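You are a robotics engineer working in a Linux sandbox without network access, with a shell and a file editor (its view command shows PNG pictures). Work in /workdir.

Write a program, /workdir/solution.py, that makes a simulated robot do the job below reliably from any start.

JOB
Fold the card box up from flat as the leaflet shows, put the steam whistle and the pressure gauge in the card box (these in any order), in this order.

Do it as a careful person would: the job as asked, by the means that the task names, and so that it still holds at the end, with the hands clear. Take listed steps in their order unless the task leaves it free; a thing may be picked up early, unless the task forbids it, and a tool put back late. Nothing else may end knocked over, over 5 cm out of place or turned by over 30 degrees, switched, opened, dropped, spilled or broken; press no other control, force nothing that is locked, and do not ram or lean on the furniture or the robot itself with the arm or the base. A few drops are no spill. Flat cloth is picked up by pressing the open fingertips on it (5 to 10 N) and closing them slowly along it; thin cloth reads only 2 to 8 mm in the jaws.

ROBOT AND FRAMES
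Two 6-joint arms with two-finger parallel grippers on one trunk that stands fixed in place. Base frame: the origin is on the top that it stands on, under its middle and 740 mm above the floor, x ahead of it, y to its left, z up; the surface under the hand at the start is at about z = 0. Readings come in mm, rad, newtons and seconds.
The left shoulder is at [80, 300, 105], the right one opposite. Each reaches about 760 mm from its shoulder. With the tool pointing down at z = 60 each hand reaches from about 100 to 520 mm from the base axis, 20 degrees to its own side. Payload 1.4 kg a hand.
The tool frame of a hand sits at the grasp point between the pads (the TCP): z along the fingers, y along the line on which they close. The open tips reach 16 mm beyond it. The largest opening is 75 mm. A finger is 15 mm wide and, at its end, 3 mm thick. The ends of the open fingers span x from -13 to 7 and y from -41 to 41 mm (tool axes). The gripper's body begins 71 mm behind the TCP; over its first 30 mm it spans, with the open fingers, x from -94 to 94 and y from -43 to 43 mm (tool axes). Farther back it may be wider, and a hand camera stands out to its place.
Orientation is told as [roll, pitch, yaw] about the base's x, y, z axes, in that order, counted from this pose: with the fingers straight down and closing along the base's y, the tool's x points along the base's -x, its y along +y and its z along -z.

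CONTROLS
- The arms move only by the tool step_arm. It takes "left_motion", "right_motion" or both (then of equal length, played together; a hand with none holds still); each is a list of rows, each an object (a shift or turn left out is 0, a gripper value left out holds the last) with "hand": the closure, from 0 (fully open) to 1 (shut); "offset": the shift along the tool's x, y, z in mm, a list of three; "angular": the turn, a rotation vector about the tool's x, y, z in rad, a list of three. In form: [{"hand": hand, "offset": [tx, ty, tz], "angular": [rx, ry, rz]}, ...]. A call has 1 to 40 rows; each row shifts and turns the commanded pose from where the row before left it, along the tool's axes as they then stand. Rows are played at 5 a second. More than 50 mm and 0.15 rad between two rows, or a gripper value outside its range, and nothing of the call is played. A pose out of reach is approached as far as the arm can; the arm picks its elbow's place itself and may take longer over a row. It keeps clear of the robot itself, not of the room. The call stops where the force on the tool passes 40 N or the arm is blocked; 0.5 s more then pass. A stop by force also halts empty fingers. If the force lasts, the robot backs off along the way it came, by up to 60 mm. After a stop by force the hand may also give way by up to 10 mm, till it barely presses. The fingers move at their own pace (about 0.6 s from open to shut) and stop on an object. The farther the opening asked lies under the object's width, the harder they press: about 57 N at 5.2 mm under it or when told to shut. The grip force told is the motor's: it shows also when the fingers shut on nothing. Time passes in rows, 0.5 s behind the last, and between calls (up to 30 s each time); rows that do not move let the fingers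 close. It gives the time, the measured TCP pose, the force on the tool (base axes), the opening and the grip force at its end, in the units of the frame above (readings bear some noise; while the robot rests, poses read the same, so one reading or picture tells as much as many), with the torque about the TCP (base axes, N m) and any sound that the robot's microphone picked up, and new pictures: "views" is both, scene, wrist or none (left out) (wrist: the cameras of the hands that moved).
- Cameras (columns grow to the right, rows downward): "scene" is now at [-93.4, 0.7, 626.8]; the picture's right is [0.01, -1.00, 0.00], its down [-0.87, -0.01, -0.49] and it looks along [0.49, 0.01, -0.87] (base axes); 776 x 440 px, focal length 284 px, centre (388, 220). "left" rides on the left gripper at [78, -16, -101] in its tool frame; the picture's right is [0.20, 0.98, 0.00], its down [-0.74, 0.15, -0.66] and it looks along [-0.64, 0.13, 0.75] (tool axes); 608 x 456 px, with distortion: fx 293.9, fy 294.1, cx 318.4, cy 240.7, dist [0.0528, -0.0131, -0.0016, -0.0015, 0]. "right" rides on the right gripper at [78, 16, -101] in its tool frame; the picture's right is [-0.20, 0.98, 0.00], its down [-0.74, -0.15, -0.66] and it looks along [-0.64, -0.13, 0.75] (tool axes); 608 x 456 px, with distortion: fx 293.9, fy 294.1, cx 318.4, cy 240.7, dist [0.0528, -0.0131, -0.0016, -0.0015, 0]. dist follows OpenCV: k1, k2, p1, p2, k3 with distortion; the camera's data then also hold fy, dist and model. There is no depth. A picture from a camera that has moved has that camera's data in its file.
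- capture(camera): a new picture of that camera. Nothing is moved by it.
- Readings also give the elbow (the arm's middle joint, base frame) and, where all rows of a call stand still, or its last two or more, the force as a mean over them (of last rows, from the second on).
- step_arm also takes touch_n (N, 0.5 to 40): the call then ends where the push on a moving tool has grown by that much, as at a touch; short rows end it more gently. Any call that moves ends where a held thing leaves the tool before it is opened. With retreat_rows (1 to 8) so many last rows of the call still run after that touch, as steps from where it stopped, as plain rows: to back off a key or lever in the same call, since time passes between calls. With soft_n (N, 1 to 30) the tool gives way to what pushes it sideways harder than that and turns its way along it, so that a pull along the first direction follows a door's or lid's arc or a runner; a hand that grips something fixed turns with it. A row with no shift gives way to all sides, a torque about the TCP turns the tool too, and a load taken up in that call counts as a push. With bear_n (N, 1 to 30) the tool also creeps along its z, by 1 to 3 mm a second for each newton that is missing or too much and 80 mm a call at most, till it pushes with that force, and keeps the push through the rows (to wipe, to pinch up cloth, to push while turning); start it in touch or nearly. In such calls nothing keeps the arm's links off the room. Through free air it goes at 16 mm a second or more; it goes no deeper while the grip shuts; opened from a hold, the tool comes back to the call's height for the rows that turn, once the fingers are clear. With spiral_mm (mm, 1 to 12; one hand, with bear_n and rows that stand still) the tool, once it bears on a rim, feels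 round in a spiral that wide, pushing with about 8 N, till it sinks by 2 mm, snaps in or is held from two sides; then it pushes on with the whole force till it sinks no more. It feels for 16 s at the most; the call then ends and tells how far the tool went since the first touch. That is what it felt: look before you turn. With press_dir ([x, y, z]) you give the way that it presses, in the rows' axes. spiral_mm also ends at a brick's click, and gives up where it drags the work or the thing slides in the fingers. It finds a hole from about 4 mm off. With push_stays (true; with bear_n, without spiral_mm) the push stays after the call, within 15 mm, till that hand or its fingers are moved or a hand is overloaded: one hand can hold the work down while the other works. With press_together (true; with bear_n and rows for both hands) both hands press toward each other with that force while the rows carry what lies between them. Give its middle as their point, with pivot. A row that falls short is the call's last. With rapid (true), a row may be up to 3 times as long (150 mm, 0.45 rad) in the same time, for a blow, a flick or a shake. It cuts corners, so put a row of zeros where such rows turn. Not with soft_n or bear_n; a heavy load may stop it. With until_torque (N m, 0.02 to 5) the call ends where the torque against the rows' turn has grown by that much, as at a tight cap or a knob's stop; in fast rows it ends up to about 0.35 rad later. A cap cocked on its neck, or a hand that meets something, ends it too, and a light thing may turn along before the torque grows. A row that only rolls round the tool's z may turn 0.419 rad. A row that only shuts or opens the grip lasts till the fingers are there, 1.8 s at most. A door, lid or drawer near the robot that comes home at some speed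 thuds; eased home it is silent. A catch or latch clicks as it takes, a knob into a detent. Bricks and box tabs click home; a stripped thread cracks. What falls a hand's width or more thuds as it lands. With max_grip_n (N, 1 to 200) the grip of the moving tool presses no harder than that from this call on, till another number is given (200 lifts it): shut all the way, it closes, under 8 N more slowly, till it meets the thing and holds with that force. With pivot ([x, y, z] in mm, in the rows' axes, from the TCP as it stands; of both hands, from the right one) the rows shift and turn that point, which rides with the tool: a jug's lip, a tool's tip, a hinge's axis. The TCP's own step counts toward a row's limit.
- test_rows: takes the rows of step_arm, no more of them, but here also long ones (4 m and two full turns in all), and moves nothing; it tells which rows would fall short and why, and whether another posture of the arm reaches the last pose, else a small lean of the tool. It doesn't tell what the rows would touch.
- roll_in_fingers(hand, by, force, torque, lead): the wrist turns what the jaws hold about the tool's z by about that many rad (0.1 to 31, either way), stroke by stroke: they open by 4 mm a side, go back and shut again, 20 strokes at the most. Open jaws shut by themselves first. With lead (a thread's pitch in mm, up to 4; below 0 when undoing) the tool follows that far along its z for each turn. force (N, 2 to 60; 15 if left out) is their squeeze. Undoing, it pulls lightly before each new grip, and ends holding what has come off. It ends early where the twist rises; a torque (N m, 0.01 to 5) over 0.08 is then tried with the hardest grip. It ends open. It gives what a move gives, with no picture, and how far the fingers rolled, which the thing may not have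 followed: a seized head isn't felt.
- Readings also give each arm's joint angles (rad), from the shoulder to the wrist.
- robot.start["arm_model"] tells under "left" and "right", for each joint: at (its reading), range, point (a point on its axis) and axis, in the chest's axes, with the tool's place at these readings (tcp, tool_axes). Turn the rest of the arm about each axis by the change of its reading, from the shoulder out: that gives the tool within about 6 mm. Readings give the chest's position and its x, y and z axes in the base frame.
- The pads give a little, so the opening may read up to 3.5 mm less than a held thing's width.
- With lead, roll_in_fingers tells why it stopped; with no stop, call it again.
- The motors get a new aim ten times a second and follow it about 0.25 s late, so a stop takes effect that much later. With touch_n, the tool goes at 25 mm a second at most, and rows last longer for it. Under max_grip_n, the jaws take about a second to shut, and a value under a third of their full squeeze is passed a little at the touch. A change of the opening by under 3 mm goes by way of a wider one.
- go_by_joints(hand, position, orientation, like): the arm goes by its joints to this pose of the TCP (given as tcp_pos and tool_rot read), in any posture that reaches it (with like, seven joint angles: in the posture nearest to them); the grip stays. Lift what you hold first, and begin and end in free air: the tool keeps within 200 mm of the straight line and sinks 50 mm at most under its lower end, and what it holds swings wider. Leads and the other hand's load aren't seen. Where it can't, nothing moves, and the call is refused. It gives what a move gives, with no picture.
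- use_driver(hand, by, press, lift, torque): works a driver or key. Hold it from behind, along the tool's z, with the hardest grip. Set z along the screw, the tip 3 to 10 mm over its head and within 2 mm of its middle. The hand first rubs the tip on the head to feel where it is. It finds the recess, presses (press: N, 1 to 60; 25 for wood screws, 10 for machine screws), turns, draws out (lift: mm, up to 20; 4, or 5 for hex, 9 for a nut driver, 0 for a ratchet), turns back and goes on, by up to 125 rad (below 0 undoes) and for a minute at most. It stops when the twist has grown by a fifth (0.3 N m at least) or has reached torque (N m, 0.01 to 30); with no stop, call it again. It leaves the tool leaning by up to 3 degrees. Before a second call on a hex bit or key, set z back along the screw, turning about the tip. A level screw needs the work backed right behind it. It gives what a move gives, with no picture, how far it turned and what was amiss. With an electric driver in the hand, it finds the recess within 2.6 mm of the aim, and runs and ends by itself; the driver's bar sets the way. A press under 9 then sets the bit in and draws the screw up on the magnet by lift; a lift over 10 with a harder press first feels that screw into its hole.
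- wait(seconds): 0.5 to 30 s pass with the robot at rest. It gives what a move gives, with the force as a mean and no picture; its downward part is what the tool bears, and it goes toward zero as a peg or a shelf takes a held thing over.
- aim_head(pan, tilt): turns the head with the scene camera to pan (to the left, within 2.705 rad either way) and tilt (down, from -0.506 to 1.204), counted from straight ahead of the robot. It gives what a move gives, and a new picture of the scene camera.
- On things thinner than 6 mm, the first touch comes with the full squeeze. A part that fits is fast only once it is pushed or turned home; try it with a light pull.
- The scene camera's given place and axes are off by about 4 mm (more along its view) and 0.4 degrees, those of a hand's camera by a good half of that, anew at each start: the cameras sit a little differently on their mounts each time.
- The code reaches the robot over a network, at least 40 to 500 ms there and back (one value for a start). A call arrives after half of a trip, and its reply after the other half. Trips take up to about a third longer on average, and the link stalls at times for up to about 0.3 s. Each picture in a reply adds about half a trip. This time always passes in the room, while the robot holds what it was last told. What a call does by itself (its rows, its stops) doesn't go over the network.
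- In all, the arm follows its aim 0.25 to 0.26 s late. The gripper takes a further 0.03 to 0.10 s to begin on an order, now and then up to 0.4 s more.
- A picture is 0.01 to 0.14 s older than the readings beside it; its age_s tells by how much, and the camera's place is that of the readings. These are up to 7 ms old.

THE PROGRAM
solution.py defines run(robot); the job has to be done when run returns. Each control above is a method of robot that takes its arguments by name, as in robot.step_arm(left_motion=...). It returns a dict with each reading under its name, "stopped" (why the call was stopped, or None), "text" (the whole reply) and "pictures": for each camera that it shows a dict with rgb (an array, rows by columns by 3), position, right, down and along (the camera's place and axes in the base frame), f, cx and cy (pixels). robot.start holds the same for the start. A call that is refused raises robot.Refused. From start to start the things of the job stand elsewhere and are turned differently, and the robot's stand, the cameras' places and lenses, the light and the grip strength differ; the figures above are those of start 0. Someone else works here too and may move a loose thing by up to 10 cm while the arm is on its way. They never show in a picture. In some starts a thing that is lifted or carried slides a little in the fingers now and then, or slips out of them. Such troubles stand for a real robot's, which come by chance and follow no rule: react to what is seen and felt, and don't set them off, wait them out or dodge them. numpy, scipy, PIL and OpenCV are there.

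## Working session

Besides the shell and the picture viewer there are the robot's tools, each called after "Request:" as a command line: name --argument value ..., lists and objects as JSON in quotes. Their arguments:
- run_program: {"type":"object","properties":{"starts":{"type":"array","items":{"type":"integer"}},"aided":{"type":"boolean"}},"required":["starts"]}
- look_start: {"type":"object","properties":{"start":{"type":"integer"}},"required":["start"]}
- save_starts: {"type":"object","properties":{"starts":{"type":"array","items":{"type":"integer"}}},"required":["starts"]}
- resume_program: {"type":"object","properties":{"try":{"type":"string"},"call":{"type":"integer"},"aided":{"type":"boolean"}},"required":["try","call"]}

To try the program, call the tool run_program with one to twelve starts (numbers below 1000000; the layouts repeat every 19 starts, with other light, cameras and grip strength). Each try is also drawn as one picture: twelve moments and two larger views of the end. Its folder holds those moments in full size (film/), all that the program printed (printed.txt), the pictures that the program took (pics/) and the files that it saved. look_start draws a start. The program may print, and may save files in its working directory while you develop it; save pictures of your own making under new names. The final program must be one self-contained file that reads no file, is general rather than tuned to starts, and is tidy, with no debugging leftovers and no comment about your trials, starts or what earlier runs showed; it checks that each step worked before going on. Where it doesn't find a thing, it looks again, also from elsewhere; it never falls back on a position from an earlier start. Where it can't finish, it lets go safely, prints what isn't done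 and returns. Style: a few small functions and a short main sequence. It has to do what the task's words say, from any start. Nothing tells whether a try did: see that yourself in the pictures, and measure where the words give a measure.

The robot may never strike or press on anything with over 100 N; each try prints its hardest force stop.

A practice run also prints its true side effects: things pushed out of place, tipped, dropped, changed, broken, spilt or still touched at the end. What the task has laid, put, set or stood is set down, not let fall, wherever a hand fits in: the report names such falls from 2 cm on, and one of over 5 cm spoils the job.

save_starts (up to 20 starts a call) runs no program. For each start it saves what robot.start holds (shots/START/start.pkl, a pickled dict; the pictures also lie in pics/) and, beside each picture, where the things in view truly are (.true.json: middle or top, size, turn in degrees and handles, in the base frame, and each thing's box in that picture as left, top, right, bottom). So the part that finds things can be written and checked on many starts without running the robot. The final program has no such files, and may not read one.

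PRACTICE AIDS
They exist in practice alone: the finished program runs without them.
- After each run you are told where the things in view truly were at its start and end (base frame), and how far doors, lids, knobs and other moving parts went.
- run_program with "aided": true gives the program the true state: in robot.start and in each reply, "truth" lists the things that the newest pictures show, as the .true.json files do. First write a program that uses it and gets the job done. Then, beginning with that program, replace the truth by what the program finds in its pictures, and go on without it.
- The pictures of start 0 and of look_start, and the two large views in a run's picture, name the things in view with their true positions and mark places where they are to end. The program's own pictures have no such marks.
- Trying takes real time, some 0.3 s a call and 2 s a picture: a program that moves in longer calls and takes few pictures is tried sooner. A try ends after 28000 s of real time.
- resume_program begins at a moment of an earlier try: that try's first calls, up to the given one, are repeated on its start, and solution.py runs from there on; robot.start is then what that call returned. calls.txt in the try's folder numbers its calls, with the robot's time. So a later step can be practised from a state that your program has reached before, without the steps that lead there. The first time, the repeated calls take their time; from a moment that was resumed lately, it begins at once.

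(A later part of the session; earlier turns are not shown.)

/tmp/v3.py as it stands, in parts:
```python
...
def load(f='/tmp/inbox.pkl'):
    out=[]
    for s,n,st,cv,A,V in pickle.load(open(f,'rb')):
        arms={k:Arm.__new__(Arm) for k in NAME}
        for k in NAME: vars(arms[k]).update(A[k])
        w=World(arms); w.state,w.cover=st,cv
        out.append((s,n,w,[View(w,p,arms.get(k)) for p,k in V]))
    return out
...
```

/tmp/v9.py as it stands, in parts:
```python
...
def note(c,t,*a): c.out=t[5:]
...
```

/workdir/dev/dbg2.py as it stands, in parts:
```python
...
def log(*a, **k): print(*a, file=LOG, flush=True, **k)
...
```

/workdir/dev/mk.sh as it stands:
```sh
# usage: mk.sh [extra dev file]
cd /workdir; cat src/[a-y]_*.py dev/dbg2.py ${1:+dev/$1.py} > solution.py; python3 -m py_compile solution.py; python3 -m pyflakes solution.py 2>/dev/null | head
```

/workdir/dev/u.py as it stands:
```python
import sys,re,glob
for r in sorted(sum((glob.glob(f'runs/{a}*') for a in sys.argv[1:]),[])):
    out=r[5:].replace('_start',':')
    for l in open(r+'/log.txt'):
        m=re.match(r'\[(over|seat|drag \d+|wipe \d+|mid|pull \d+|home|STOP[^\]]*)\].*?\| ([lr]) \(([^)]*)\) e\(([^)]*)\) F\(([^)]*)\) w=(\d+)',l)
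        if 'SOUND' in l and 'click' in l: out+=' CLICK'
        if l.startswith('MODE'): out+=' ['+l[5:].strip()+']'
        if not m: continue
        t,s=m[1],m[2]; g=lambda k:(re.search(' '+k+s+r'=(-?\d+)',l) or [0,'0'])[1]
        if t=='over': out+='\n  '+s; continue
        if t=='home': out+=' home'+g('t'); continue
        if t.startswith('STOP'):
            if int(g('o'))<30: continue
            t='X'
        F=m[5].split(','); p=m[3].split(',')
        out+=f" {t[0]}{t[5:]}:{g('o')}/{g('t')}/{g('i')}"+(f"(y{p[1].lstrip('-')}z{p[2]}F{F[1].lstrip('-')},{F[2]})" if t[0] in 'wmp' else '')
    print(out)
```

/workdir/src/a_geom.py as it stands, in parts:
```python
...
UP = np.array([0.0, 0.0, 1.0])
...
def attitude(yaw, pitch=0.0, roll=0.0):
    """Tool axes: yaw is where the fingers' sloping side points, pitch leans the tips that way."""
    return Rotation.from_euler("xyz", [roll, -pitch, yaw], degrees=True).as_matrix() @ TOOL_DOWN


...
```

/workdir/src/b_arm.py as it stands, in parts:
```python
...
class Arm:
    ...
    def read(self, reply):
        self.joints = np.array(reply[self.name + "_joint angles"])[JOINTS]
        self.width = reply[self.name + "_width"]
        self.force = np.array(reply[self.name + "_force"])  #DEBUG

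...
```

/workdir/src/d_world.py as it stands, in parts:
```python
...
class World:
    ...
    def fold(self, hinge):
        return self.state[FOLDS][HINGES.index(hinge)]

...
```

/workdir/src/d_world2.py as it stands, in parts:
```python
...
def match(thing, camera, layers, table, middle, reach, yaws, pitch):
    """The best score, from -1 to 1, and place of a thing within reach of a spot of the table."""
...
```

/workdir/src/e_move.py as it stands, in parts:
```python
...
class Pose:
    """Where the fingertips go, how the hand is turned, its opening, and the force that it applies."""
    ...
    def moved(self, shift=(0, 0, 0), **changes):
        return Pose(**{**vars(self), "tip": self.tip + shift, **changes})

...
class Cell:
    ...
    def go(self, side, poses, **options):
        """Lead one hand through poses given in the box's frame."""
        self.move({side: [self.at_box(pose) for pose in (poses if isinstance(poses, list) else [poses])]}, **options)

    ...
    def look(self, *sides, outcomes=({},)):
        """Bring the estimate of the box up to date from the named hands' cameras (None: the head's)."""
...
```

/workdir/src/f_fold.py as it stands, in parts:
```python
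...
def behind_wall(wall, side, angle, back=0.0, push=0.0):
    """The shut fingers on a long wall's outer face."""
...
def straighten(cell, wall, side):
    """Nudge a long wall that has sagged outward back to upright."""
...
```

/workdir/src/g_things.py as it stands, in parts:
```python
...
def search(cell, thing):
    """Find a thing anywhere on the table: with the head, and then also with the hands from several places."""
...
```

Request:
run_program --starts '[118,66,73,65,137]' --aided true

```text
start 118: the program ran to its end; ended at 836 s after 430 calls; force stops 2, the hardest at 40 N; side effects: none; picture: runs/058_start118/film.png
truly, at the start (base frame, mm): card box middle [265.0, -60.0, 2.0], turned -18.0 degrees; steam whistle middle [350.0, 212.0, 14.0], turned -61.0 degrees; card box inside top [267.0, -57.0, 3.0], turned -18.0 degrees; pressure gauge middle [383.0, -317.0, 12.0], turned 111.0 degrees; card box right front ear middle [351.0, -176.0, 2.0], turned to 0.0 degrees (shut 90.0, open 0.0); card box right inner wall middle [429.0, -113.0, 2.0], turned to 0.0 degrees (shut 90.0, open 0.0); card box right wall top middle [403.0, -105.0, 2.0], turned to 0.0 degrees (shut 90.0, open 0.0); card box right outer wall middle [377.0, -96.0, 2.0], turned to 0.0 degrees (shut 90.0, open 0.0); card box front wall middle [239.0, -142.0, 2.0], turned to 0.0 degrees (shut 90.0, open 0.0); card box right back ear middle [402.0, -16.0, 2.0], turned to 0.0 degrees (shut 90.0, open 0.0); box leaflet middle [568.0, -34.0, 133.0], turned -88.0 degrees; card box back wall middle [292.0, 21.0, 2.0], turned to 0.0 degrees (shut 90.0, open 0.0); card box left back ear middle [180.0, 56.0, 2.0], turned to 0.0 degrees (shut 90.0, open 0.0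); card box left front ear middle [128.0, -105.0, 2.0], turned to 0.0 degrees (shut 90.0, open 0.0); card box left outer wall middle [154.0, -24.0, 2.0], turned to 0.0 degrees (shut 90.0, open 0.0); card box left wall top middle [128.0, -16.0, 2.0], turned to 0.0 degrees (shut 90.0, open 0.0)
truly, at the end (base frame, mm): card box middle [248.0, 0.0, 2.0], turned -90.0 degrees; steam whistle middle [317.0, 335.0, 14.0], turned -91.0 degrees; card box inside top [252.0, 0.0, 3.0], turned -90.0 degrees; pressure gauge middle [383.0, -317.0, 12.0], turned 111.0 degrees; card box left wall top middle [248.0, 91.0, 49.0], turned to 92.5 degrees (shut 90.0, open 0.0); card box left outer wall middle [248.0, 94.0, 26.0], turned to 89.4 degrees (shut 90.0, open 0.0); card box left inner wall middle [248.0, 87.0, 26.0], turned to 86.6 degrees (shut 90.0, open 0.0); card box right wall top middle [249.0, -90.0, 49.0], turned to 92.3 degrees (shut 90.0, open 0.0); card box left front ear middle [213.0, 90.0, 25.0], turned to 89.5 degrees (shut 90.0, open 0.0); card box right outer wall middle [249.0, -93.0, 26.0], turned to 89.4 degrees (shut 90.0, open 0.0); card box right inner wall middle [249.0, -86.0, 26.0], turned to 86.8 degrees (shut 90.0, open 0.0); card box back wall middle [309.0, 1.0, 26.0], turned to 90.7 degrees (shut 90.0, open 0.0); card box front wall middle [187.0, 0.0, 26.0], turned to 89.5 degrees (shut 90.0, open 0.0); box leaflet middle [568.0, -34.0, 133.0], turned -88.0 degrees
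truly, parts that move: card box right front ear turns from 90 (shut) to 0 (open) degrees: 0 at the start, -78.8 to 155.2 on the way, 89.5 at the end; card box right inner wall turns from 90 (shut) to 0 (open) degrees: 0 at the start, 0 to 111.4 on the way, 86.8 at the end; card box right wall top turns from 90 (shut) to 0 (open) degrees: 0 at the start, -0.3 to 99.3 on the way, 92.3 at the end; card box right outer wall turns from 90 (shut) to 0 (open) degrees: 0 at the start, -0.2 to 90.6 on the way, 89.4 at the end; card box front wall turns from 90 (shut) to 0 (open) degrees: 0 at the start, 0 to 161 on the way, 89.5 at the end; card box right back ear turns from 90 (shut) to 0 (open) degrees: 0 at the start, -78.4 to 161.2 on the way, 89.5 at the end; card box back wall turns from 90 (shut) to 0 (open) degrees: 0 at the start, -0.1 to 160.9 on the way, 90.7 at the end; card box left back ear turns from 90 (shut) to 0 (open) degrees: 0 at the start, -78.4 to 161.6 on the way, 89.5 at the end

start 66: the program ran to its end; ended at 773 s after 382 calls; force stops 2, the hardest at 40 N; side effects: none; picture: runs/058_start66/film.png
truly, at the start (base frame, mm): card box middle [280.0, -25.0, 2.0], turned -89.0 degrees; steam whistle middle [399.0, 304.0, 14.0], turned 128.0 degrees; card box inside top [284.0, -25.0, 3.0], turned -89.0 degrees; pressure gauge middle [306.0, -299.0, 12.0], turned 131.0 degrees; card box right inner wall middle [284.0, -196.0, 2.0], turned to 0.0 degrees (shut 90.0, open 0.0); card box right back ear middle [367.0, -140.0, 2.0], turned to 0.0 degrees (shut 90.0, open 0.0); card box right wall top middle [283.0, -170.0, 2.0], turned to 0.0 degrees (shut 90.0, open 0.0); card box right outer wall middle [283.0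, -142.0, 2.0], turned to 0.0 degrees (shut 90.0, open 0.0); card box left inner wall middle [276.0, 147.0, 2.0], turned to 0.0 degrees (shut 90.0, open 0.0); card box left back ear middle [362.0, 94.0, 2.0], turned to 0.0 degrees (shut 90.0, open 0.0); card box left wall top middle [277.0, 120.0, 2.0], turned to 0.0 degrees (shut 90.0, open 0.0); box leaflet middle [498.0, -62.0, 133.0], turned -90.0 degrees; card box left outer wall middle [277.0, 93.0, 2.0], turned to 0.0 degrees (shut 90.0, open 0.0); card box right front ear middle [198.0, -143.0, 2.0], turned to 0.0 degrees (shut 90.0, open 0.0); card box back wall middle [366.0, -23.0, 2.0], turned to -0.0 degrees (shut 90.0, open 0.0); card box left front ear middle [193.0, 90.0, 2.0], turned to 0.0 degrees (shut 90.0, open 0.0)
truly, at the end (base frame, mm): card box middle [255.0, -4.0, 2.0], turned -92.0 degrees; steam whistle middle [399.0, 304.0, 14.0], turned 128.0 degrees; card box inside top [259.0, -4.0, 3.0], turned -92.0 degrees; pressure gauge middle [306.0, -299.0, 12.0], turned 131.0 degrees; card box right wall top middle [251.0, -94.0, 49.0], turned to 93.5 degrees (shut 90.0, open 0.0); card box left wall top middle [258.0, 87.0, 49.0], turned to 93.4 degrees (shut 90.0, open 0.0); card box right back ear middle [286.0, -95.0, 24.0], turned to 89.5 degrees (shut 90.0, open 0.0); card box right outer wall middle [251.0, -97.0, 26.0], turned to 89.4 degrees (shut 90.0, open 0.0); card box left outer wall middle [258.0, 90.0, 26.0], turned to 89.4 degrees (shut 90.0, open 0.0); card box right inner wall middle [251.0, -90.0, 26.0], turned to 85.7 degrees (shut 90.0, open 0.0); card box left inner wall middle [258.0, 83.0, 26.0], turned to 85.8 degrees (shut 90.0, open 0.0); card box left front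 ear middle [224.0, 88.0, 24.0], turned to 89.5 degrees (shut 90.0, open 0.0); card box right front ear middle [217.0, -92.0, 24.0], turned to 89.5 degrees (shut 90.0, open 0.0); box leaflet middle [498.0, -62.0, 133.0], turned -90.0 degrees; card box back wall middle [316.0, -6.0, 26.0], turned to 90.3 degrees (shut 90.0, open 0.0); card box front wall middle [193.0, -1.0, 26.0], turned to 90.6 degrees (shut 90.0, open 0.0)
truly, parts that move: card box right inner wall turns from 90 (shut) to 0 (open) degrees: 0 at the start, 0 to 110.6 on the way, 85.7 at the end; card box right back ear turns from 90 (shut) to 0 (open) degrees: 0 at the start, -76.9 to 160.5 on the way, 89.5 at the end; card box right wall top turns from 90 (shut) to 0 (open) degrees: 0 at the start, -0.4 to 98.1 on the way, 93.5 at the end; card box right outer wall turns from 90 (shut) to 0 (open) degrees: 0 at the start, -0.2 to 90.6 on the way, 89.4 at the end; card box left inner wall turns from 90 (shut) to 0 (open) degrees: 0 at the start, -0.3 to 110.3 on the way, 85.8 at the end; card box left back ear turns from 90 (shut) to 0 (open) degrees: 0 at the start, -76.9 to 165 on the way, 89.5 at the end; card box left wall top turns from 90 (shut) to 0 (open) degrees: 0 at the start, -0.6 to 98.7 on the way, 93.4 at the end; card box left outer wall turns from 90 (shut) to 0 (open) degrees: 0 at the start, -0.2 to 92.1 on the way, 89.4 at the end

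start 73: the program ran to its end; ended at 684 s after 390 calls; force stops 0; side effects: none; picture: runs/058_start73/film.png
truly, at the start (base frame, mm): card box middle [217.0, 136.0, 2.0], turned 79.0 degrees; steam whistle middle [312.0, 404.0, 14.0], turned 113.0 degrees; card box inside top [213.0, 137.0, 3.0], turned 79.0 degrees; pressure gauge middle [332.0, -162.0, 12.0], turned -3.0 degrees; card box right front ear middle [323.0, 234.0, 2.0], turned to 0.0 degrees (shut 90.0, open 0.0); box leaflet middle [497.0, 149.0, 133.0], turned -90.0 degrees; card box right inner wall middle [251.0, 305.0, 2.0], turned to 0.0 degrees (shut 90.0, open 0.0); card box right wall top middle [246.0, 278.0, 2.0], turned to 0.0 degrees (shut 90.0, open 0.0); card box right outer wall middle [240.0, 251.0, 2.0], turned to 0.0 degrees (shut 90.0, open 0.0); card box front wall middle [301.0, 120.0, 2.0], turned to 0.0 degrees (shut 90.0, open 0.0); card box right back ear middle [157.0, 267.0, 2.0], turned to 0.0 degrees (shut 90.0, open 0.0); card box back wall middle [133.0, 153.0, 2.0], turned to 0.0 degrees (shut 90.0, open 0.0); card box left front ear middle [277.0, 5.0, 2.0], turned to 0.0 degrees (shut 90.0, open 0.0); card box left inner wall middle [184.0, -32.0, 2.0], turned to 0.0 degrees (shut 90.0, open 0.0); card box left outer wall middle [195.0, 21.0, 2.0], turned to 0.0 degrees (shut 90.0, open 0.0); card box left wall top middle [189.0, -6.0, 2.0], turned to 0.0 degrees (shut 90.0, open 0.0)
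truly, at the end (base frame, mm): card box middle [251.0, 4.0, 2.0], turned 91.0 degrees; steam whistle middle [312.0, 404.0, 14.0], turned 113.0 degrees; card box inside top [247.0, 4.0, 3.0], turned 91.0 degrees; pressure gauge middle [312.0, -344.0, 12.0], turned -47.0 degrees; card box right wall top middle [249.0, 94.0, 49.0], turned to 93.2 degrees (shut 90.0, open 0.0); card box right outer wall middle [249.0, 97.0, 26.0], turned to 89.4 degrees (shut 90.0, open 0.0); card box left wall top middle [252.0, -86.0, 49.0], turned to 92.5 degrees (shut 90.0, open 0.0); card box left front ear middle [287.0, -86.0, 25.0], turned to 89.5 degrees (shut 90.0, open 0.0); card box right inner wall middle [249.0, 90.0, 26.0], turned to 85.9 degrees (shut 90.0, open 0.0); card box left outer wall middle [252.0, -90.0, 26.0], turned to 89.4 degrees (shut 90.0, open 0.0); card box right back ear middle [215.0, 93.0, 25.0], turned to 89.5 degrees (shut 90.0, open 0.0); card box left inner wall middle [252.0, -83.0, 26.0], turned to 86.7 degrees (shut 90.0, open 0.0); card box left back ear middle [217.0, -87.0, 25.0], turned to 89.5 degrees (shut 90.0, open 0.0); box leaflet middle [497.0, 149.0, 133.0], turned -90.0 degrees; card box front wall middle [313.0, 5.0, 26.0], turned to 88.6 degrees (shut 90.0, open 0.0); card box back wall middle [189.0, 3.0, 26.0], turned to 89.4 degrees (shut 90.0, open 0.0)
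truly, parts that move: card box right front ear turns from 90 (shut) to 0 (open) degrees: 0 at the start, -76.9 to 158.4 on the way, 89.5 at the end; card box right inner wall turns from 90 (shut) to 0 (open) degrees: 0 at the start, 0 to 111.5 on the way, 85.9 at the end; card box right wall top turns from 90 (shut) to 0 (open) degrees: 0 at the start, -1.3 to 98.7 on the way, 93.2 at the end; card box right outer wall turns from 90 (shut) to 0 (open) degrees: 0 at the start, -0.1 to 91.7 on the way, 89.4 at the end; card box front wall turns from 90 (shut) to 0 (open) degrees: 0 at the start, 0 to 160.6 on the way, 88.6 at the end; card box right back ear turns from 90 (shut) to 0 (open) degrees: 0 at the start, -66.9 to 161.2 on the way, 89.5 at the end; card box back wall turns from 90 (shut) to 0 (open) degrees: 0 at the start, 0 to 157.2 on the way, 89.4 at the end; card box left front ear turns from 90 (shut) to 0 (open) degrees: 0 at the start, -76.9 to 164 on the way, 89.5 at the end

start 65: the program ran to its end; ended at 804 s after 419 calls; force stops 0; side effects: none; picture: runs/058_start65/film.png
truly, at the start (base frame, mm): card box middle [213.0, -106.0, 2.0], turned -117.0 degrees; steam whistle middle [232.0, 162.0, 14.0], turned 166.0 degrees; card box inside top [216.0, -108.0, 3.0], turned -117.0 degrees; pressure gauge middle [388.0, -283.0, 12.0], turned 112.0 degrees; card box right back ear middle [236.0, -248.0, 2.0], turned to 0.0 degrees (shut 90.0, open 0.0); card box back wall middle [289.0, -144.0, 2.0], turned to 0.0 degrees (shut 90.0, open 0.0); card box right outer wall middle [160.0, -211.0, 2.0], turned to 0.0 degrees (shut 90.0, open 0.0); card box right wall top middle [148.0, -235.0, 2.0], turned to 0.0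 degrees (shut 90.0, open 0.0); card box left back ear middle [340.0, -39.0, 2.0], turned to 0.0 degrees (shut 90.0, open 0.0); card box right inner wall middle [136.0, -259.0, 2.0], turned to 0.0 degrees (shut 90.0, open 0.0); card box left inner wall middle [290.0, 48.0, 2.0], turned to 0.0 degrees (shut 90.0, open 0.0); card box left wall top middle [278.0, 24.0, 2.0], turned to 0.0 degrees (shut 90.0, open 0.0); box leaflet middle [578.0, 8.0, 133.0], turned -90.0 degrees; card box left outer wall middle [265.0, -1.0, 2.0], turned to 0.0 degrees (shut 90.0, open 0.0); card box left front ear middle [190.0, 36.0, 2.0], turned to 0.0 degrees (shut 90.0, open 0.0); card box right front ear middle [85.0, -172.0, 2.0], turned to 0.0 degrees (shut 90.0, open 0.0)
truly, at the end (base frame, mm): card box middle [265.0, 3.0, 2.0], turned -90.0 degrees; steam whistle middle [320.0, 339.0, 14.0], turned -92.0 degrees; card box inside top [269.0, 3.0, 3.0], turned -90.0 degrees; pressure gauge middle [388.0, -283.0, 12.0], turned 112.0 degrees; card box left wall top middle [265.0, 94.0, 49.0], turned to 92.2 degrees (shut 90.0, open 0.0); card box right wall top middle [265.0, -87.0, 49.0], turned to 93.1 degrees (shut 90.0, open 0.0); card box left outer wall middle [265.0, 97.0, 26.0], turned to 89.4 degrees (shut 90.0, open 0.0); card box right outer wall middle [265.0, -90.0, 26.0], turned to 89.4 degrees (shut 90.0, open 0.0); card box right back ear middle [300.0, -87.0, 24.0], turned to 89.5 degrees (shut 90.0, open 0.0); card box left inner wall middle [265.0, 90.0, 26.0], turned to 86.9 degrees (shut 90.0, open 0.0); card box right inner wall middle [265.0, -83.0, 26.0], turned to 86.0 degrees (shut 90.0, open 0.0); card box left front ear middle [230.0, 93.0, 24.0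], turned to 89.5 degrees (shut 90.0, open 0.0); card box right front ear middle [231.0, -87.0, 24.0], turned to 89.5 degrees (shut 90.0, open 0.0); card box back wall middle [327.0, 3.0, 26.0], turned to 89.8 degrees (shut 90.0, open 0.0); card box front wall middle [204.0, 3.0, 26.0], turned to 89.9 degrees (shut 90.0, open 0.0); box leaflet middle [578.0, 8.0, 133.0], turned -90.0 degrees
truly, parts that move: card box right back ear turns from 90 (shut) to 0 (open) degrees: 0 at the start, -77.6 to 160.1 on the way, 89.5 at the end; card box back wall turns from 90 (shut) to 0 (open) degrees: 0 at the start, 0 to 160.8 on the way, 89.8 at the end; card box right outer wall turns from 90 (shut) to 0 (open) degrees: 0 at the start, -0.2 to 90.6 on the way, 89.4 at the end; card box right wall top turns from 90 (shut) to 0 (open) degrees: 0 at the start, -0.5 to 98.9 on the way, 93.1 at the end; card box left back ear turns from 90 (shut) to 0 (open) degrees: 0 at the start, -77.6 to 160.9 on the way, 89.5 at the end; card box right inner wall turns from 90 (shut) to 0 (open) degrees: 0 at the start, 0 to 111.2 on the way, 86 at the end; card box left inner wall turns from 90 (shut) to 0 (open) degrees: 0 at the start, -0.3 to 111.7 on the way, 86.9 at the end; card box left wall top turns from 90 (shut) to 0 (open) degrees: 0 at the start, -0.2 to 98.8 on the way, 92.2 at the end

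start 137: the program ran to its end; ended at 1035 s after 509 calls; force stops 4, the hardest at 40 N; side effects: none; picture: runs/058_start137/film.png
truly, at the start (base frame, mm): card box middle [265.0, -60.0, 2.0], turned -18.0 degrees; steam whistle middle [350.0, 212.0, 14.0], turned -61.0 degrees; card box inside top [267.0, -57.0, 3.0], turned -18.0 degrees; pressure gauge middle [383.0, -317.0, 12.0], turned 111.0 degrees; card box right front ear middle [351.0, -176.0, 2.0], turned to 0.0 degrees (shut 90.0, open 0.0); card box right inner wall middle [429.0, -113.0, 2.0], turned to 0.0 degrees (shut 90.0, open 0.0); card box right wall top middle [403.0, -105.0, 2.0], turned to 0.0 degrees (shut 90.0, open 0.0); card box right outer wall middle [377.0, -96.0, 2.0], turned to 0.0 degrees (shut 90.0, open 0.0); card box front wall middle [239.0, -142.0, 2.0], turned to 0.0 degrees (shut 90.0, open 0.0); card box right back ear middle [402.0, -16.0, 2.0], turned to 0.0 degrees (shut 90.0, open 0.0); box leaflet middle [568.0, -34.0, 133.0], turned -88.0 degrees; card box back wall middle [292.0, 21.0, 2.0], turned to 0.0 degrees (shut 90.0, open 0.0); card box left back ear middle [180.0, 56.0, 2.0], turned to 0.0 degrees (shut 90.0, open 0.0); card box left front ear middle [128.0, -105.0, 2.0], turned to 0.0 degrees (shut 90.0, open 0.0); card box left outer wall middle [154.0, -24.0, 2.0], turned to 0.0 degrees (shut 90.0, open 0.0); card box left wall top middle [128.0, -16.0, 2.0], turned to 0.0 degrees (shut 90.0, open 0.0)
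truly, at the end (base frame, mm): card box middle [256.0, 12.0, 2.0], turned -94.0 degrees; steam whistle middle [315.0, 336.0, 14.0], turned -90.0 degrees; card box inside top [260.0, 12.0, 3.0], turned -94.0 degrees; pressure gauge middle [383.0, -317.0, 12.0], turned 111.0 degrees; card box left wall top middle [264.0, 135.0, 43.0], turned to 39.2 degrees (shut 90.0, open 0.0); card box left inner wall middle [262.0, 112.0, 53.0], turned to 71.5 degrees (shut 90.0, open 0.0); card box right inner wall middle [245.0, -159.0, 8.0], turned to 12.7 degrees (shut 90.0, open 0.0); card box left outer wall middle [263.0, 120.0, 21.0], turned to 52.0 degrees (shut 90.0, open 0.0); card box right wall top middle [246.0, -132.0, 2.0], turned to -0.3 degrees (shut 90.0, open 0.0); card box left front ear middle [227.0, 104.0, 24.0], turned to 89.1 degrees (shut 90.0, open 0.0); card box right outer wall middle [248.0, -105.0, 2.0], turned to 0.9 degrees (shut 90.0, open 0.0); card box right back ear middle [284.0, -83.0, 24.0], turned to 83.0 degrees (shut 90.0, open 0.0); card box right front ear middle [215.0, -78.0, 24.0], turned to 83.5 degrees (shut 90.0, open 0.0); card box back wall middle [317.0, 8.0, 26.0], turned to 90.3 degrees (shut 90.0, open 0.0); card box front wall middle [194.0, 16.0, 26.0], turned to 90.4 degrees (shut 90.0, open 0.0); box leaflet middle [568.0, -34.0, 133.0], turned -88.0 degrees
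truly, parts that move: card box right front ear turns from 90 (shut) to 0 (open) degrees: 0 at the start, -77.9 to 156.8 on the way, 83.5 at the end; card box right inner wall turns from 90 (shut) to 0 (open) degrees: 0 at the start, 0 to 35.8 on the way, 12.7 at the end; card box right wall top turns from 90 (shut) to 0 (open) degrees: 0 at the start, -0.8 to 4.2 on the way, -0.3 at the end; card box right outer wall turns from 90 (shut) to 0 (open) degrees: 0 at the start, -0.2 to 1.1 on the way, 0.9 at the end; card box front wall turns from 90 (shut) to 0 (open) degrees: 0 at the start, 0 to 160.7 on the way, 90.4 at the end; card box right back ear turns from 90 (shut) to 0 (open) degrees: 0 at the start, -78.8 to 159.1 on the way, 83 at the end; card box back wall turns from 90 (shut) to 0 (open) degrees: 0 at the start, -0.1 to 161.2 on the way, 90.3 at the end; card box left back ear turns from 90 (shut) to 0 (open) degrees: 0 at the start, -78.8 to 159.6 on the way, 88.1 at the end
Stopped: an inner wall would not fold. Not done: folding the box, putting the whistle and the gauge in
```

```bash
cd /workdir; python3 dev/u.py 058 | cut -c1-260; grep -n -E "^\[(over|low|seat|wipe|STOP|TROUBLE|free an inner|free rec)" runs/058_start137/log.txt | sed -E 's/ (en|ef)r=[-0-9]+//g; s/ (ir|tr|or)=[-0-9]+//g; s/ [WG]=[-0-9,.]+//g; s/\.0\b//g' | awk '/over/{p=1} p' | head -24 | cut -c1-230
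```

```text
058:118
  l s:90/69/111 s:90/68/112
  l s:90/71/110 CLICK w12:90/82/99(y100z3F12,12) home94
  r s:91/69/111 s:90/69/111
  r s:90/69/111 X:90/70/106 home47
  r s:90/69/111 CLICK w12:90/81/99(y100z5F11,12) home94
058:137
  l s:90/68/112 s:90/68/112
  l s:90/61/118 w12:90/67/113(y101z4F11,12) s:90/62/118 w16:90/66/114(y103z2F14,14) s:90/62/118 w20:90/66/114(y105z2F18,16) s:90/62/118 X:89/62/107
  l s:90/60/119 w12:90/65/115(y99z4F12,11) s:91/62/118 w16:90/66/114(y102z3F14,15) s:90/61/118 w20:90/68/112(y106z3F18,16) s:90/61/119 X:89/62/108
  l X:85/43/99
  l s:91/59/121 w12:90/65/115(y99z4F12,12) s:91/61/119 w16:90/66/114(y102z3F14,14) s:90/61/119 w20:90/68/112(y104z2F19,14) s:90/62/118 X:89/62/108
  l X:85/40/102
  l X:85/40/102
058:65
  l s:90/69/111 s:90/69/111
  l s:90/68/112 w12:90/79/102(y101z4F11,12) s:90/79/102 CLICK w16:90/81/99(y103z3F15,13) home94
  r s:90/69/111 s:90/69/111
  r s:90/69/111 CLICK w12:90/81/100(y101z3F12,11) home95
058:66
  l s:90/71/109 s:90/71/109
  l s:90/70/110 CLICK w12:90/81/100(y99z4F12,11) home95
  r s:90/69/111 s:90/70/111
  r s:90/70/110 CLICK w12:90/81/100(y98z3F11,10) home95
058:73
  l s:90/69/111 s:90/69/111
  l s:90/68/112 CLICK w12:90/82/99(y100z4F11,11) home95
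  r s:90/70/110 s:90/69/111
  r s:90/70/110 CLICK w12:90/81/100(y104z5F10,11) home94
35:[free recovered] 366s #211 | N=72 F=73 box=228,-9,2,-105,0 ERR 
56:[over] 694s #362 | l (-5,74,25) e(2,-3,-2) F(-0,1,2) w=37 | N=92 F=92 enl=92 efl=90 ol=89 tl=73 il=57 box=256,-3,2,-95,0
57:[low] 696s #363 | l (-6,75,8) e(1,-2,-1) F(-1,1,1) w=35 | N=92 F=92 enl=89 efl=89 ol=86 tl=73 il=73 box=256,-3,2,-95,0
58:[seat] 700s #365 | l (-7,88,9) e(1,-2,-3) F(-1,3,-0) w=10 | N=91 F=91 enl=90 efl=90 ol=90 tl=68 il=112 box=256,-3,2,-95,0
59:[seat] 703s #366 | l (-7,88,10) e(1,-0,-3) F(0,4,0) w=10 | N=91 F=91 enl=90 efl=90 ol=90 tl=68 il=112 box=256,-3,2,-95,0
60:[free an inner wal] 706s #369 | N=91 F=91 enl=89 efl=88 ol=52 tl=40 il=65 box=256,-3,2,-95,0 ERR enr:+7 tl:+8 il:-5
61:[over] 721s #374 | l (-7,75,21) e(1,-2,-6) F(-2,2,1) w=37 | N=91 F=91 efl=89 ol=84 tl=46 il=94 box=256,-3,2,-95,0
62:[low] 723s #375 | l (-7,76,7) e(0,-1,-2) F(-1,1,1) w=35 | N=91 F=91 efl=89 ol=86 tl=50 il=95 box=256,-3,2,-95,0
63:[seat] 727s #377 | l (-8,89,11) e(-0,-1,-2) F(-1,3,-0) w=9 | N=91 F=91 efl=90 ol=90 tl=61 il=118 box=256,-3,2,-95,1
64:[wipe 12] 730s #378 | l (-10,101,4) e(-2,7,-5) F(-1,-11,12) w=19 | r (-7,-64,-2) e(-2,-7,-5) F(1,1,21) w=0 | N=91 F=91 efl=90 ol=90 tl=67 il=113 box=257,0,2,-95,0
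65:[seat] 735s #380 | l (-8,92,13) e(-0,2,0) F(-0,5,-0) w=10 | N=91 F=91 efl=90 ol=90 tl=62 il=118 box=257,0,2,-95,0
66:[wipe 16] 739s #381 | l (-13,103,2) e(-5,7,-6) F(-2,-14,14) w=19 | r (-5,-66,-3) e(1,-9,-6) F(1,5,20) w=0 | N=91 F=91 efl=90 ol=90 tl=66 il=114 box=257,1,2,-95,0
67:[seat] 744s #383 | l (-8,92,12) e(-0,0,-1) F(1,3,1) w=10 | N=91 F=91 efl=90 ol=90 tl=62 il=118 box=257,1,2,-95,0
68:[wipe 20] 748s #384 | l (-14,105,2) e(-6,9,-7) F(-1,-18,16) w=19 | r (-3,-67,-3) e(2,-10,-6) F(2,9,20) w=0 | N=91 F=91 efl=90 ol=90 tl=66 il=114 box=256,2,2,-95,0
69:[seat] 753s #386 | l (-8,93,13) e(0,0,0) F(-1,4,-0) w=9 | N=91 F=91 efl=90 ol=90 tl=62 il=118 box=256,2,2,-95,0
70:[STOP stopped in row 17 (right hand): the arm was blocked (hand on something] 758s #387 | l (-9,91,5) e(-1,-6,-4) F(0,-1,1) w=18 | r (0,-53,5) e(6,4,1) F(1,1,1) w=0 | N=91 F=91 efl=90 ol=89 tl=62 il=107 box=256,2,2,-95,0
71:[TROUBLE Trouble('stopped in row 17 (right hand): the arm was blocked (hand on  <lambda>>close_end>tuck] 758s #387 | N=91 F=91 efl=90 ol=89 tl=62 il=107 box=256,2,2,-95,0
72:[free recovered] 766s #394 | N=91 F=91 enl=89 efl=88 ol=52 tl=40 il=70 box=256,0,2,-95,0 ERR enr:+7 tl:+11 il:-10
73:[over] 788s #402 | l (-7,74,20) e(0,-3,-6) F(-1,0,0) w=37 | N=91 F=91 enl=89 efl=89 ol=84 tl=49 il=92 box=256,0,2,-95,0
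74:[low] 790s #403 | l (-7,75,9) e(0,-3,-0) F(-1,1,0) w=35 | N=91 F=91 enl=89 efl=89 ol=85 tl=46 il=98 box=256,0,2,-95,0
75:[seat] 795s #405 | l (-7,87,10) e(0,-3,-2) F(-1,3,1) w=10 | N=91 F=91 enl=90 efl=90 ol=90 tl=60 il=119 box=256,0,2,-95,0
76:[wipe 12] 798s #406 | l (-11,99,4) e(-3,8,-5) F(-0,-12,11) w=19 | r (-7,-63,-2) e(-1,-8,-5) F(-0,1,22) w=0 | N=91 F=91 enl=90 efl=90 ol=90 tl=65 il=115 box=256,3,2,-95,0
77:[seat] 803s #408 | l (-9,90,11) e(-2,3,-1) F(0,6,1) w=10 | N=91 F=91 enl=90 efl=90 ol=91 tl=62 il=118 box=256,3,2,-95,0
78:[wipe 16] 807s #409 | l (-14,102,3) e(-6,8,-6) F(-1,-14,15) w=19 | r (-4,-64,-2) e(2,-9,-5) F(1,5,22) w=0 | N=91 F=91 enl=90 efl=90 ol=90 tl=66 il=114 box=256,4,2,-95,0
```

```bash
cd /workdir; python3 - <<'E'
import glob,re
rows=[]
for r in sorted(glob.glob('runs/04[4-9]*')+glob.glob('runs/05*')):
    try: L=open(r+'/log.txt').read().split('\n')
    except: continue
    seen=set(); prev=''
    for i,l in enumerate(L):
        m=re.match(r'\[over\].*?\| ([lr]) \(([^)]*)\) e\(([^)]*)\) F\(([^)]*)\) w=(\d+)',l)
        if m and m[1] not in seen:
            s=m[1]; seen.add(s)
            g=lambda k,l=l:int((re.search(' '+k+r'=(-?\d+)',l) or [0,'0'])[1])
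            rows.append((g('t'+s,L[i+1]),r[5:].replace('_start',':'),s,'over',g('o'+s),g('t'+s),g('i'+s),'low i',g('i'+s,L[i+1]),'NF',g('N'),g('F'),'before',g('N',prev),g('F',prev),g('o'+s,prev),g('t'+s,prev),g('i'+s,prev),prev[6:11],m[2]))
        if l.startswith('[free'): prev=l
rows.sort()
print(len(rows))
for x in rows[:14]: print(*x)
import collections
print(collections.Counter((max(x[13],x[14]),x[0]>94) for x in rows))
print(sorted(collections.Counter((x[13]+x[14],x[0]>94) for x in rows).items()))
E
sed -n 48,56p runs/058_start137/log.txt | sed -E 's/ [WG]=[-0-9,.]+//g' | cut -c1-200
```

```text
111
24 049:39 l over 91 30 85 low i 101 NF 74 90 before 73 91 36 4 12 strai -1,77,34
73 058:137 l over 89 73 57 low i 73 NF 92 92 before 92 92 34 6 12 strai -5,74,25
93 046:51 l over 90 81 52 low i 54 NF 89 92 before 91 92 35 6 13 strai -4,74,23
95 045:11 l over 90 99 32 low i 52 NF 89 90 before 90 90 34 9 13 strai -3,76,24
95 051:62 l over 87 89 49 low i 51 NF 91 92 before 92 92 35 9 13 strai -7,78,21
97 053:69 l over 87 90 41 low i 54 NF 89 90 before 90 91 34 10 13 strai -6,72,25
98 045:1 r over 87 92 39 low i 48 NF 89 91 before 89 91 34 8 11 an en -7,-72,26
98 045:11 r over 89 98 30 low i 48 NF 89 89 before 89 90 34 8 11 an en -5,-74,24
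98 045:16 r over 90 99 32 low i 52 NF 91 90 before 91 90 34 6 12 strai -6,-74,23
98 045:7 r over 90 99 34 low i 47 NF 90 91 before 90 91 34 10 12 strai -6,-76,24
98 046:38 r over 90 99 32 low i 49 NF 89 91 before 89 91 33 8 12 strai -6,-77,23
98 046:40 l over 88 99 31 low i 50 NF 89 91 before 91 91 35 6 12 strai -7,73,25
98 046:41 r over 88 99 31 low i 47 NF 90 91 before 90 91 34 8 11 an en -8,-72,24
98 046:43 l over 89 99 31 low i 47 NF 89 90 before 90 90 34 7 13 strai -6,74,25
Counter({(91, True): 60, (90, True): 32, (92, True): 11, (89, True): 5, (92, False): 2, (91, False): 1})
[((164, False), 1), ((176, True), 1), ((177, True), 1), ((178, True), 7), ((179, True), 14), ((180, True), 24), ((181, True), 27), ((182, True), 25), ((183, False), 1), ((183, True), 7), ((184, False), 1), ((184, True), 2)]
[rolled 34] 588s #317 | l (-0,162,13) e(-0,7,-3) F(-1,4,13) w=41 | N=84 F=84 enl=-40 efl=-40 enr=84 efr=88 tl=5 il=34 ir=12 box=257,-4,2,-95,0
[free an end flap] 592s #320 | N=84 F=82 enl=-40 efl=-40 enr=84 efr=88 il=12 ir=12 box=257,-4,2,-95,0 ERR efr:-9 (11,8)
[free an ear] 612s #328 | N=83 F=82 enl=92 efl=-40 enr=84 efr=88 il=12 ir=13 box=256,-4,2,-95,0 ERR enl:-10 efr:-9 ir:-5 (10,9)
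[free an ear] 636s #337 | N=83 F=85 enl=92 efl=88 enr=84 efr=88 il=12 ir=13 box=256,-4,2,-95,0 ERR efl:-10 efr:-8 (9,10)
MARK ears 337 636s
[free an end wall] 654s #345 | N=83 F=85 enl=92 efl=88 enr=84 efr=88 ol=34 tl=6 il=12 ir=13 box=256,-4,2,-95,0 ERR efl:-6 efr:-6 (9,10)
[free straight] 668s #351 | N=92 F=85 enl=92 efl=88 enr=84 efr=88 ol=34 tl=6 il=12 ir=13 box=256,-3,2,-95,0 ERR efr:-7
[free straight] 679s #357 | N=92 F=92 enl=92 efl=88 enr=84 efr=88 ol=34 tl=6 il=12 ir=13 box=256,-3,2,-95,0 ERR efr:-6 ir:-5
[over] 694s #362 | l (-5,74,25) e(2,-3,-2) F(-0,1,2) w=37 | N=92 F=92 enl=92 efl=90 enr=84 efr=88 ol=89 tl=73 il=57 ir=13 box=256,-3,2,-95,0
```

```bash
cd /workdir; python3 - <<'E'
import glob,re,collections
g=lambda k,l:int((re.search(' '+k+r'=(-?\d+)',l) or [0,'0'])[1])
T=collections.defaultdict(list); W=collections.defaultdict(list)
for r in sorted(glob.glob('runs/0[345]*')):
    try: L=open(r+'/log.txt').read().split('\n')
    except: continue
    laid={'N':0,'F':0}; prev=''; seen=set()
    for i,l in enumerate(L):
        if l.startswith('[laid'):
            for k in 'NF': laid[k]=max(laid[k],g(k,l))
        if l.startswith('[free straight'):
            for k in 'NF':
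                if g(k,l)-g(k,prev)>=2: T[k,laid[k]].append(g(k,l))
        m=re.match(r'\[low\].*?\| ([lr]) ',l)
        if m and m[1] not in seen and ' N=' in prev:
            seen.add(m[1]); a,b=sorted((g('N',prev),g('F',prev))); W[a].append(g('t'+m[1],l))
        if l.startswith('[free'): prev=l
for k in sorted(T): print(k,dict(sorted(collections.Counter(T[k]).items())))
print('lower wall angle before the roll -> top crease reached')
for k in sorted(W): print(k,dict(sorted(collections.Counter(W[k]).items())))
E
```

```text
('F', 150) {86: 1, 88: 1, 90: 1}
('F', 157) {89: 1, 90: 1, 92: 1}
('F', 160) {89: 1, 90: 7, 91: 2}
('F', 161) {89: 1, 90: 11, 91: 29, 92: 8}
('N', 73) {73: 1}
('N', 152) {88: 2, 89: 2, 90: 1}
('N', 155) {88: 1, 90: 1}
('N', 156) {87: 1, 89: 1, 90: 2, 91: 1, 92: 1}
('N', 157) {90: 1}
('N', 158) {90: 1, 91: 2}
('N', 159) {90: 3, 91: 2}
('N', 160) {90: 3, 91: 1}
('N', 161) {90: 7, 91: 22, 92: 10}
('N', 162) {91: 1}
lower wall angle before the roll -> top crease reached
72 {65: 1}
73 {24: 1}
79 {6: 1, 51: 1}
80 {45: 1}
81 {55: 1}
82 {68: 1}
84 {98: 1}
86 {97: 1, 98: 1}
87 {98: 1, 99: 1}
88 {98: 3, 99: 2, 100: 1}
89 {96: 1, 98: 14, 99: 10, 100: 1}
90 {93: 1, 95: 1, 97: 1, 98: 25, 99: 20, 100: 2}
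91 {74: 1, 93: 1, 98: 12, 99: 18}
92 {73: 1, 95: 1, 99: 1}
```

```bash
cd /workdir; cp dev/final_v1.py solution.py; python3 - <<'E'
import glob,re,pickle,numpy as np
A=[];B=[]
for r in sorted(glob.glob('runs/05[1238]*')):
    try: L=open(r+'/log.txt').read().split('\n'); R=pickle.load(open(r+'/rec.pkl','rb'))
    except Exception as e: continue
    prev=''
    g=lambda k,l:int((re.search(' '+k+r'=(-?\d+)',l) or [0,'0'])[1])
    for l in L:
        m=re.match(r'\[free (straight|an end wall)\] \d+s #(\d+)',l)
        if m:
            n=int(m[2]); st=R[n]['state']
            for i,k in enumerate('NF'):
                t=R[n-1]['true'][0].get(('wall',2*i-1))
                if t is None: continue
                if m[1]=='straight':
                    if g(k,l)-g(k,prev)>=2: A.append((i,st[3+i]-t))
                else: B.append((i,st[3+i]-t,t))
        if l.startswith('[free'): prev=l
A=np.array(A);B=np.array(B)
for i in (0,1):
    print('after nudge',i,np.percentile(A[A[:,0]==i,1],[0,5,25,50,75,95,100]).round(1),(A[:,0]==i).sum())
    print('before     ',i,np.percentile(B[B[:,0]==i,1],[0,5,25,50,75,95,100]).round(1),'true',np.percentile(B[B[:,0]==i,2],[0,5,25,50,75,95,100]).round(1))
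E
grep -n "def straighten" -A 14 src/f_fold.py; grep -n "88.5" -B3 -A3 src/f_fold.py
```

```text
after nudge 0 [-0.5 -0.4 -0.1  0.2  0.4  0.8  0.8] 29
before      0 [-0.9 -0.9 -0.2  0.1  0.8  2.4  3.4] true [79.8 81.2 83.8 85.4 90.2 91.1 91.1]
after nudge 1 [-3.1 -1.2  0.4  3.2  3.4  3.9  4.7] 29
before      1 [-0.9 -0.6 -0.2 -0.   0.2  0.5  1.1] true [81.3 82.  83.1 85.6 90.4 91.2 91.4]
285:def straighten(cell, wall, side):
286-    """Nudge a long wall that has sagged outward back to upright."""
287-    hinge = "wall", wall
288-    start = min(cell.world.fold(hinge), 85)
289-    clear = behind_wall(wall, side, start, 12)
290-    cell.go(side, [Pose((0, 170 * side, 125), attitude(-45 * side, 10)), clear.moved(55 * UP)])
291-    cell.look(side)
292-    cell.go(side, clear, step=15, rest=0)
293-    cell.go(side, [behind_wall(wall, side, start), behind_wall(wall, side, 97, 0, 2)], step=5, rest=3)
294-    cell.go(side, [clear, clear.moved(55 * UP)], step=15)
295-    cell.look(side, outcomes=[{hinge: 89}])
296-    note(cell, "free straight")
297-
298-
299-def fold_ear(cell, hinge):
414-    """Roll an end's inner wall in, unless it stands there already, and press it home."""
415-    if cell.world.fold(("outer", side)) < 82 or cell.pressed:
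416-        for wall in (NEAR, FAR):
417:            if cell.world.fold(("wall", wall)) < 88.5:
418-                straighten(cell, wall, side)
419-        cell.clicks, cell.pressed = 0, False
420-        roll_over(cell, side)
```

```bash
cd /workdir; cp -r src dev/src_v1; python3 - <<'E'
p='src/f_fold.py'; s=open(p).read()
a=s.index('def straighten'); b=s.index('def fold_ear')
s=s[:a]+'''def straighten(cell, wall, side):
    """Nudge a long wall that has sagged outward back, a little at a time: past upright it would bar the inner wall's way."""
    hinge, aside = ("wall", wall), Pose((0, 170 * side, 125), attitude(-45 * side, 10))
    for aim in (88, 90, 93, 97, 103):
        start = cell.world.fold(hinge)
        if start > 86.5:
            break
        clear = behind_wall(wall, side, start, 12)
        cell.go(side, [aside, clear.moved(55 * UP)])
        cell.look(side)
        cell.go(side, clear, step=15, rest=0)
        cell.go(side, [behind_wall(wall, side, start), behind_wall(wall, side, aim)], step=4, rest=3)
        note(cell, f"nudged {wall} {aim}", side)
        cell.go(side, [clear, clear.moved(55 * UP), aside], step=15)
        cell.look(side, None, outcomes=[{hinge: 87}])
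        note(cell, f"free straight {wall} {aim} {start:.1f} {cell.world.fold(hinge):.1f}")


'''+s[b:]
s=s.replace('''            if cell.world.fold(("wall", wall)) < 88.5:
                straighten(cell, wall, side)
''','''            straighten(cell, wall, side)
''')
open(p,'w').write(s)
E
sh dev/mk.sh
cat > dev/n.py <<'E'
import sys,re,glob
g=lambda k,l:int((re.search(' '+k+r'=(-?\d+)',l) or [0,'0'])[1])
for r in sorted(glob.glob(f'runs/{sys.argv[1]}*')):
    out=r[5:].replace('_start',':'); at=''
    for l in open(r+'/log.txt'):
        m=re.match(r'\[nudged (-?1)',l)
        if m: at=g('NF'[m[1]=='1'],l)
        m=re.match(r'\[free straight (-?1) (\d+) ([\d.]+) ([\d.]+)',l)
        if m: k='NF'[m[1]=='1']; out+=f" {k}{m[2]}:{m[3]}>{at}>{g(k,l)}(est {m[4]})"
        m=re.match(r'\[low\].*?\| ([lr]) ',l)
        if m: out+=f" TOP{g('t'+m[1],l)} |"
    print(out)
E
```

```text
(no output)
```

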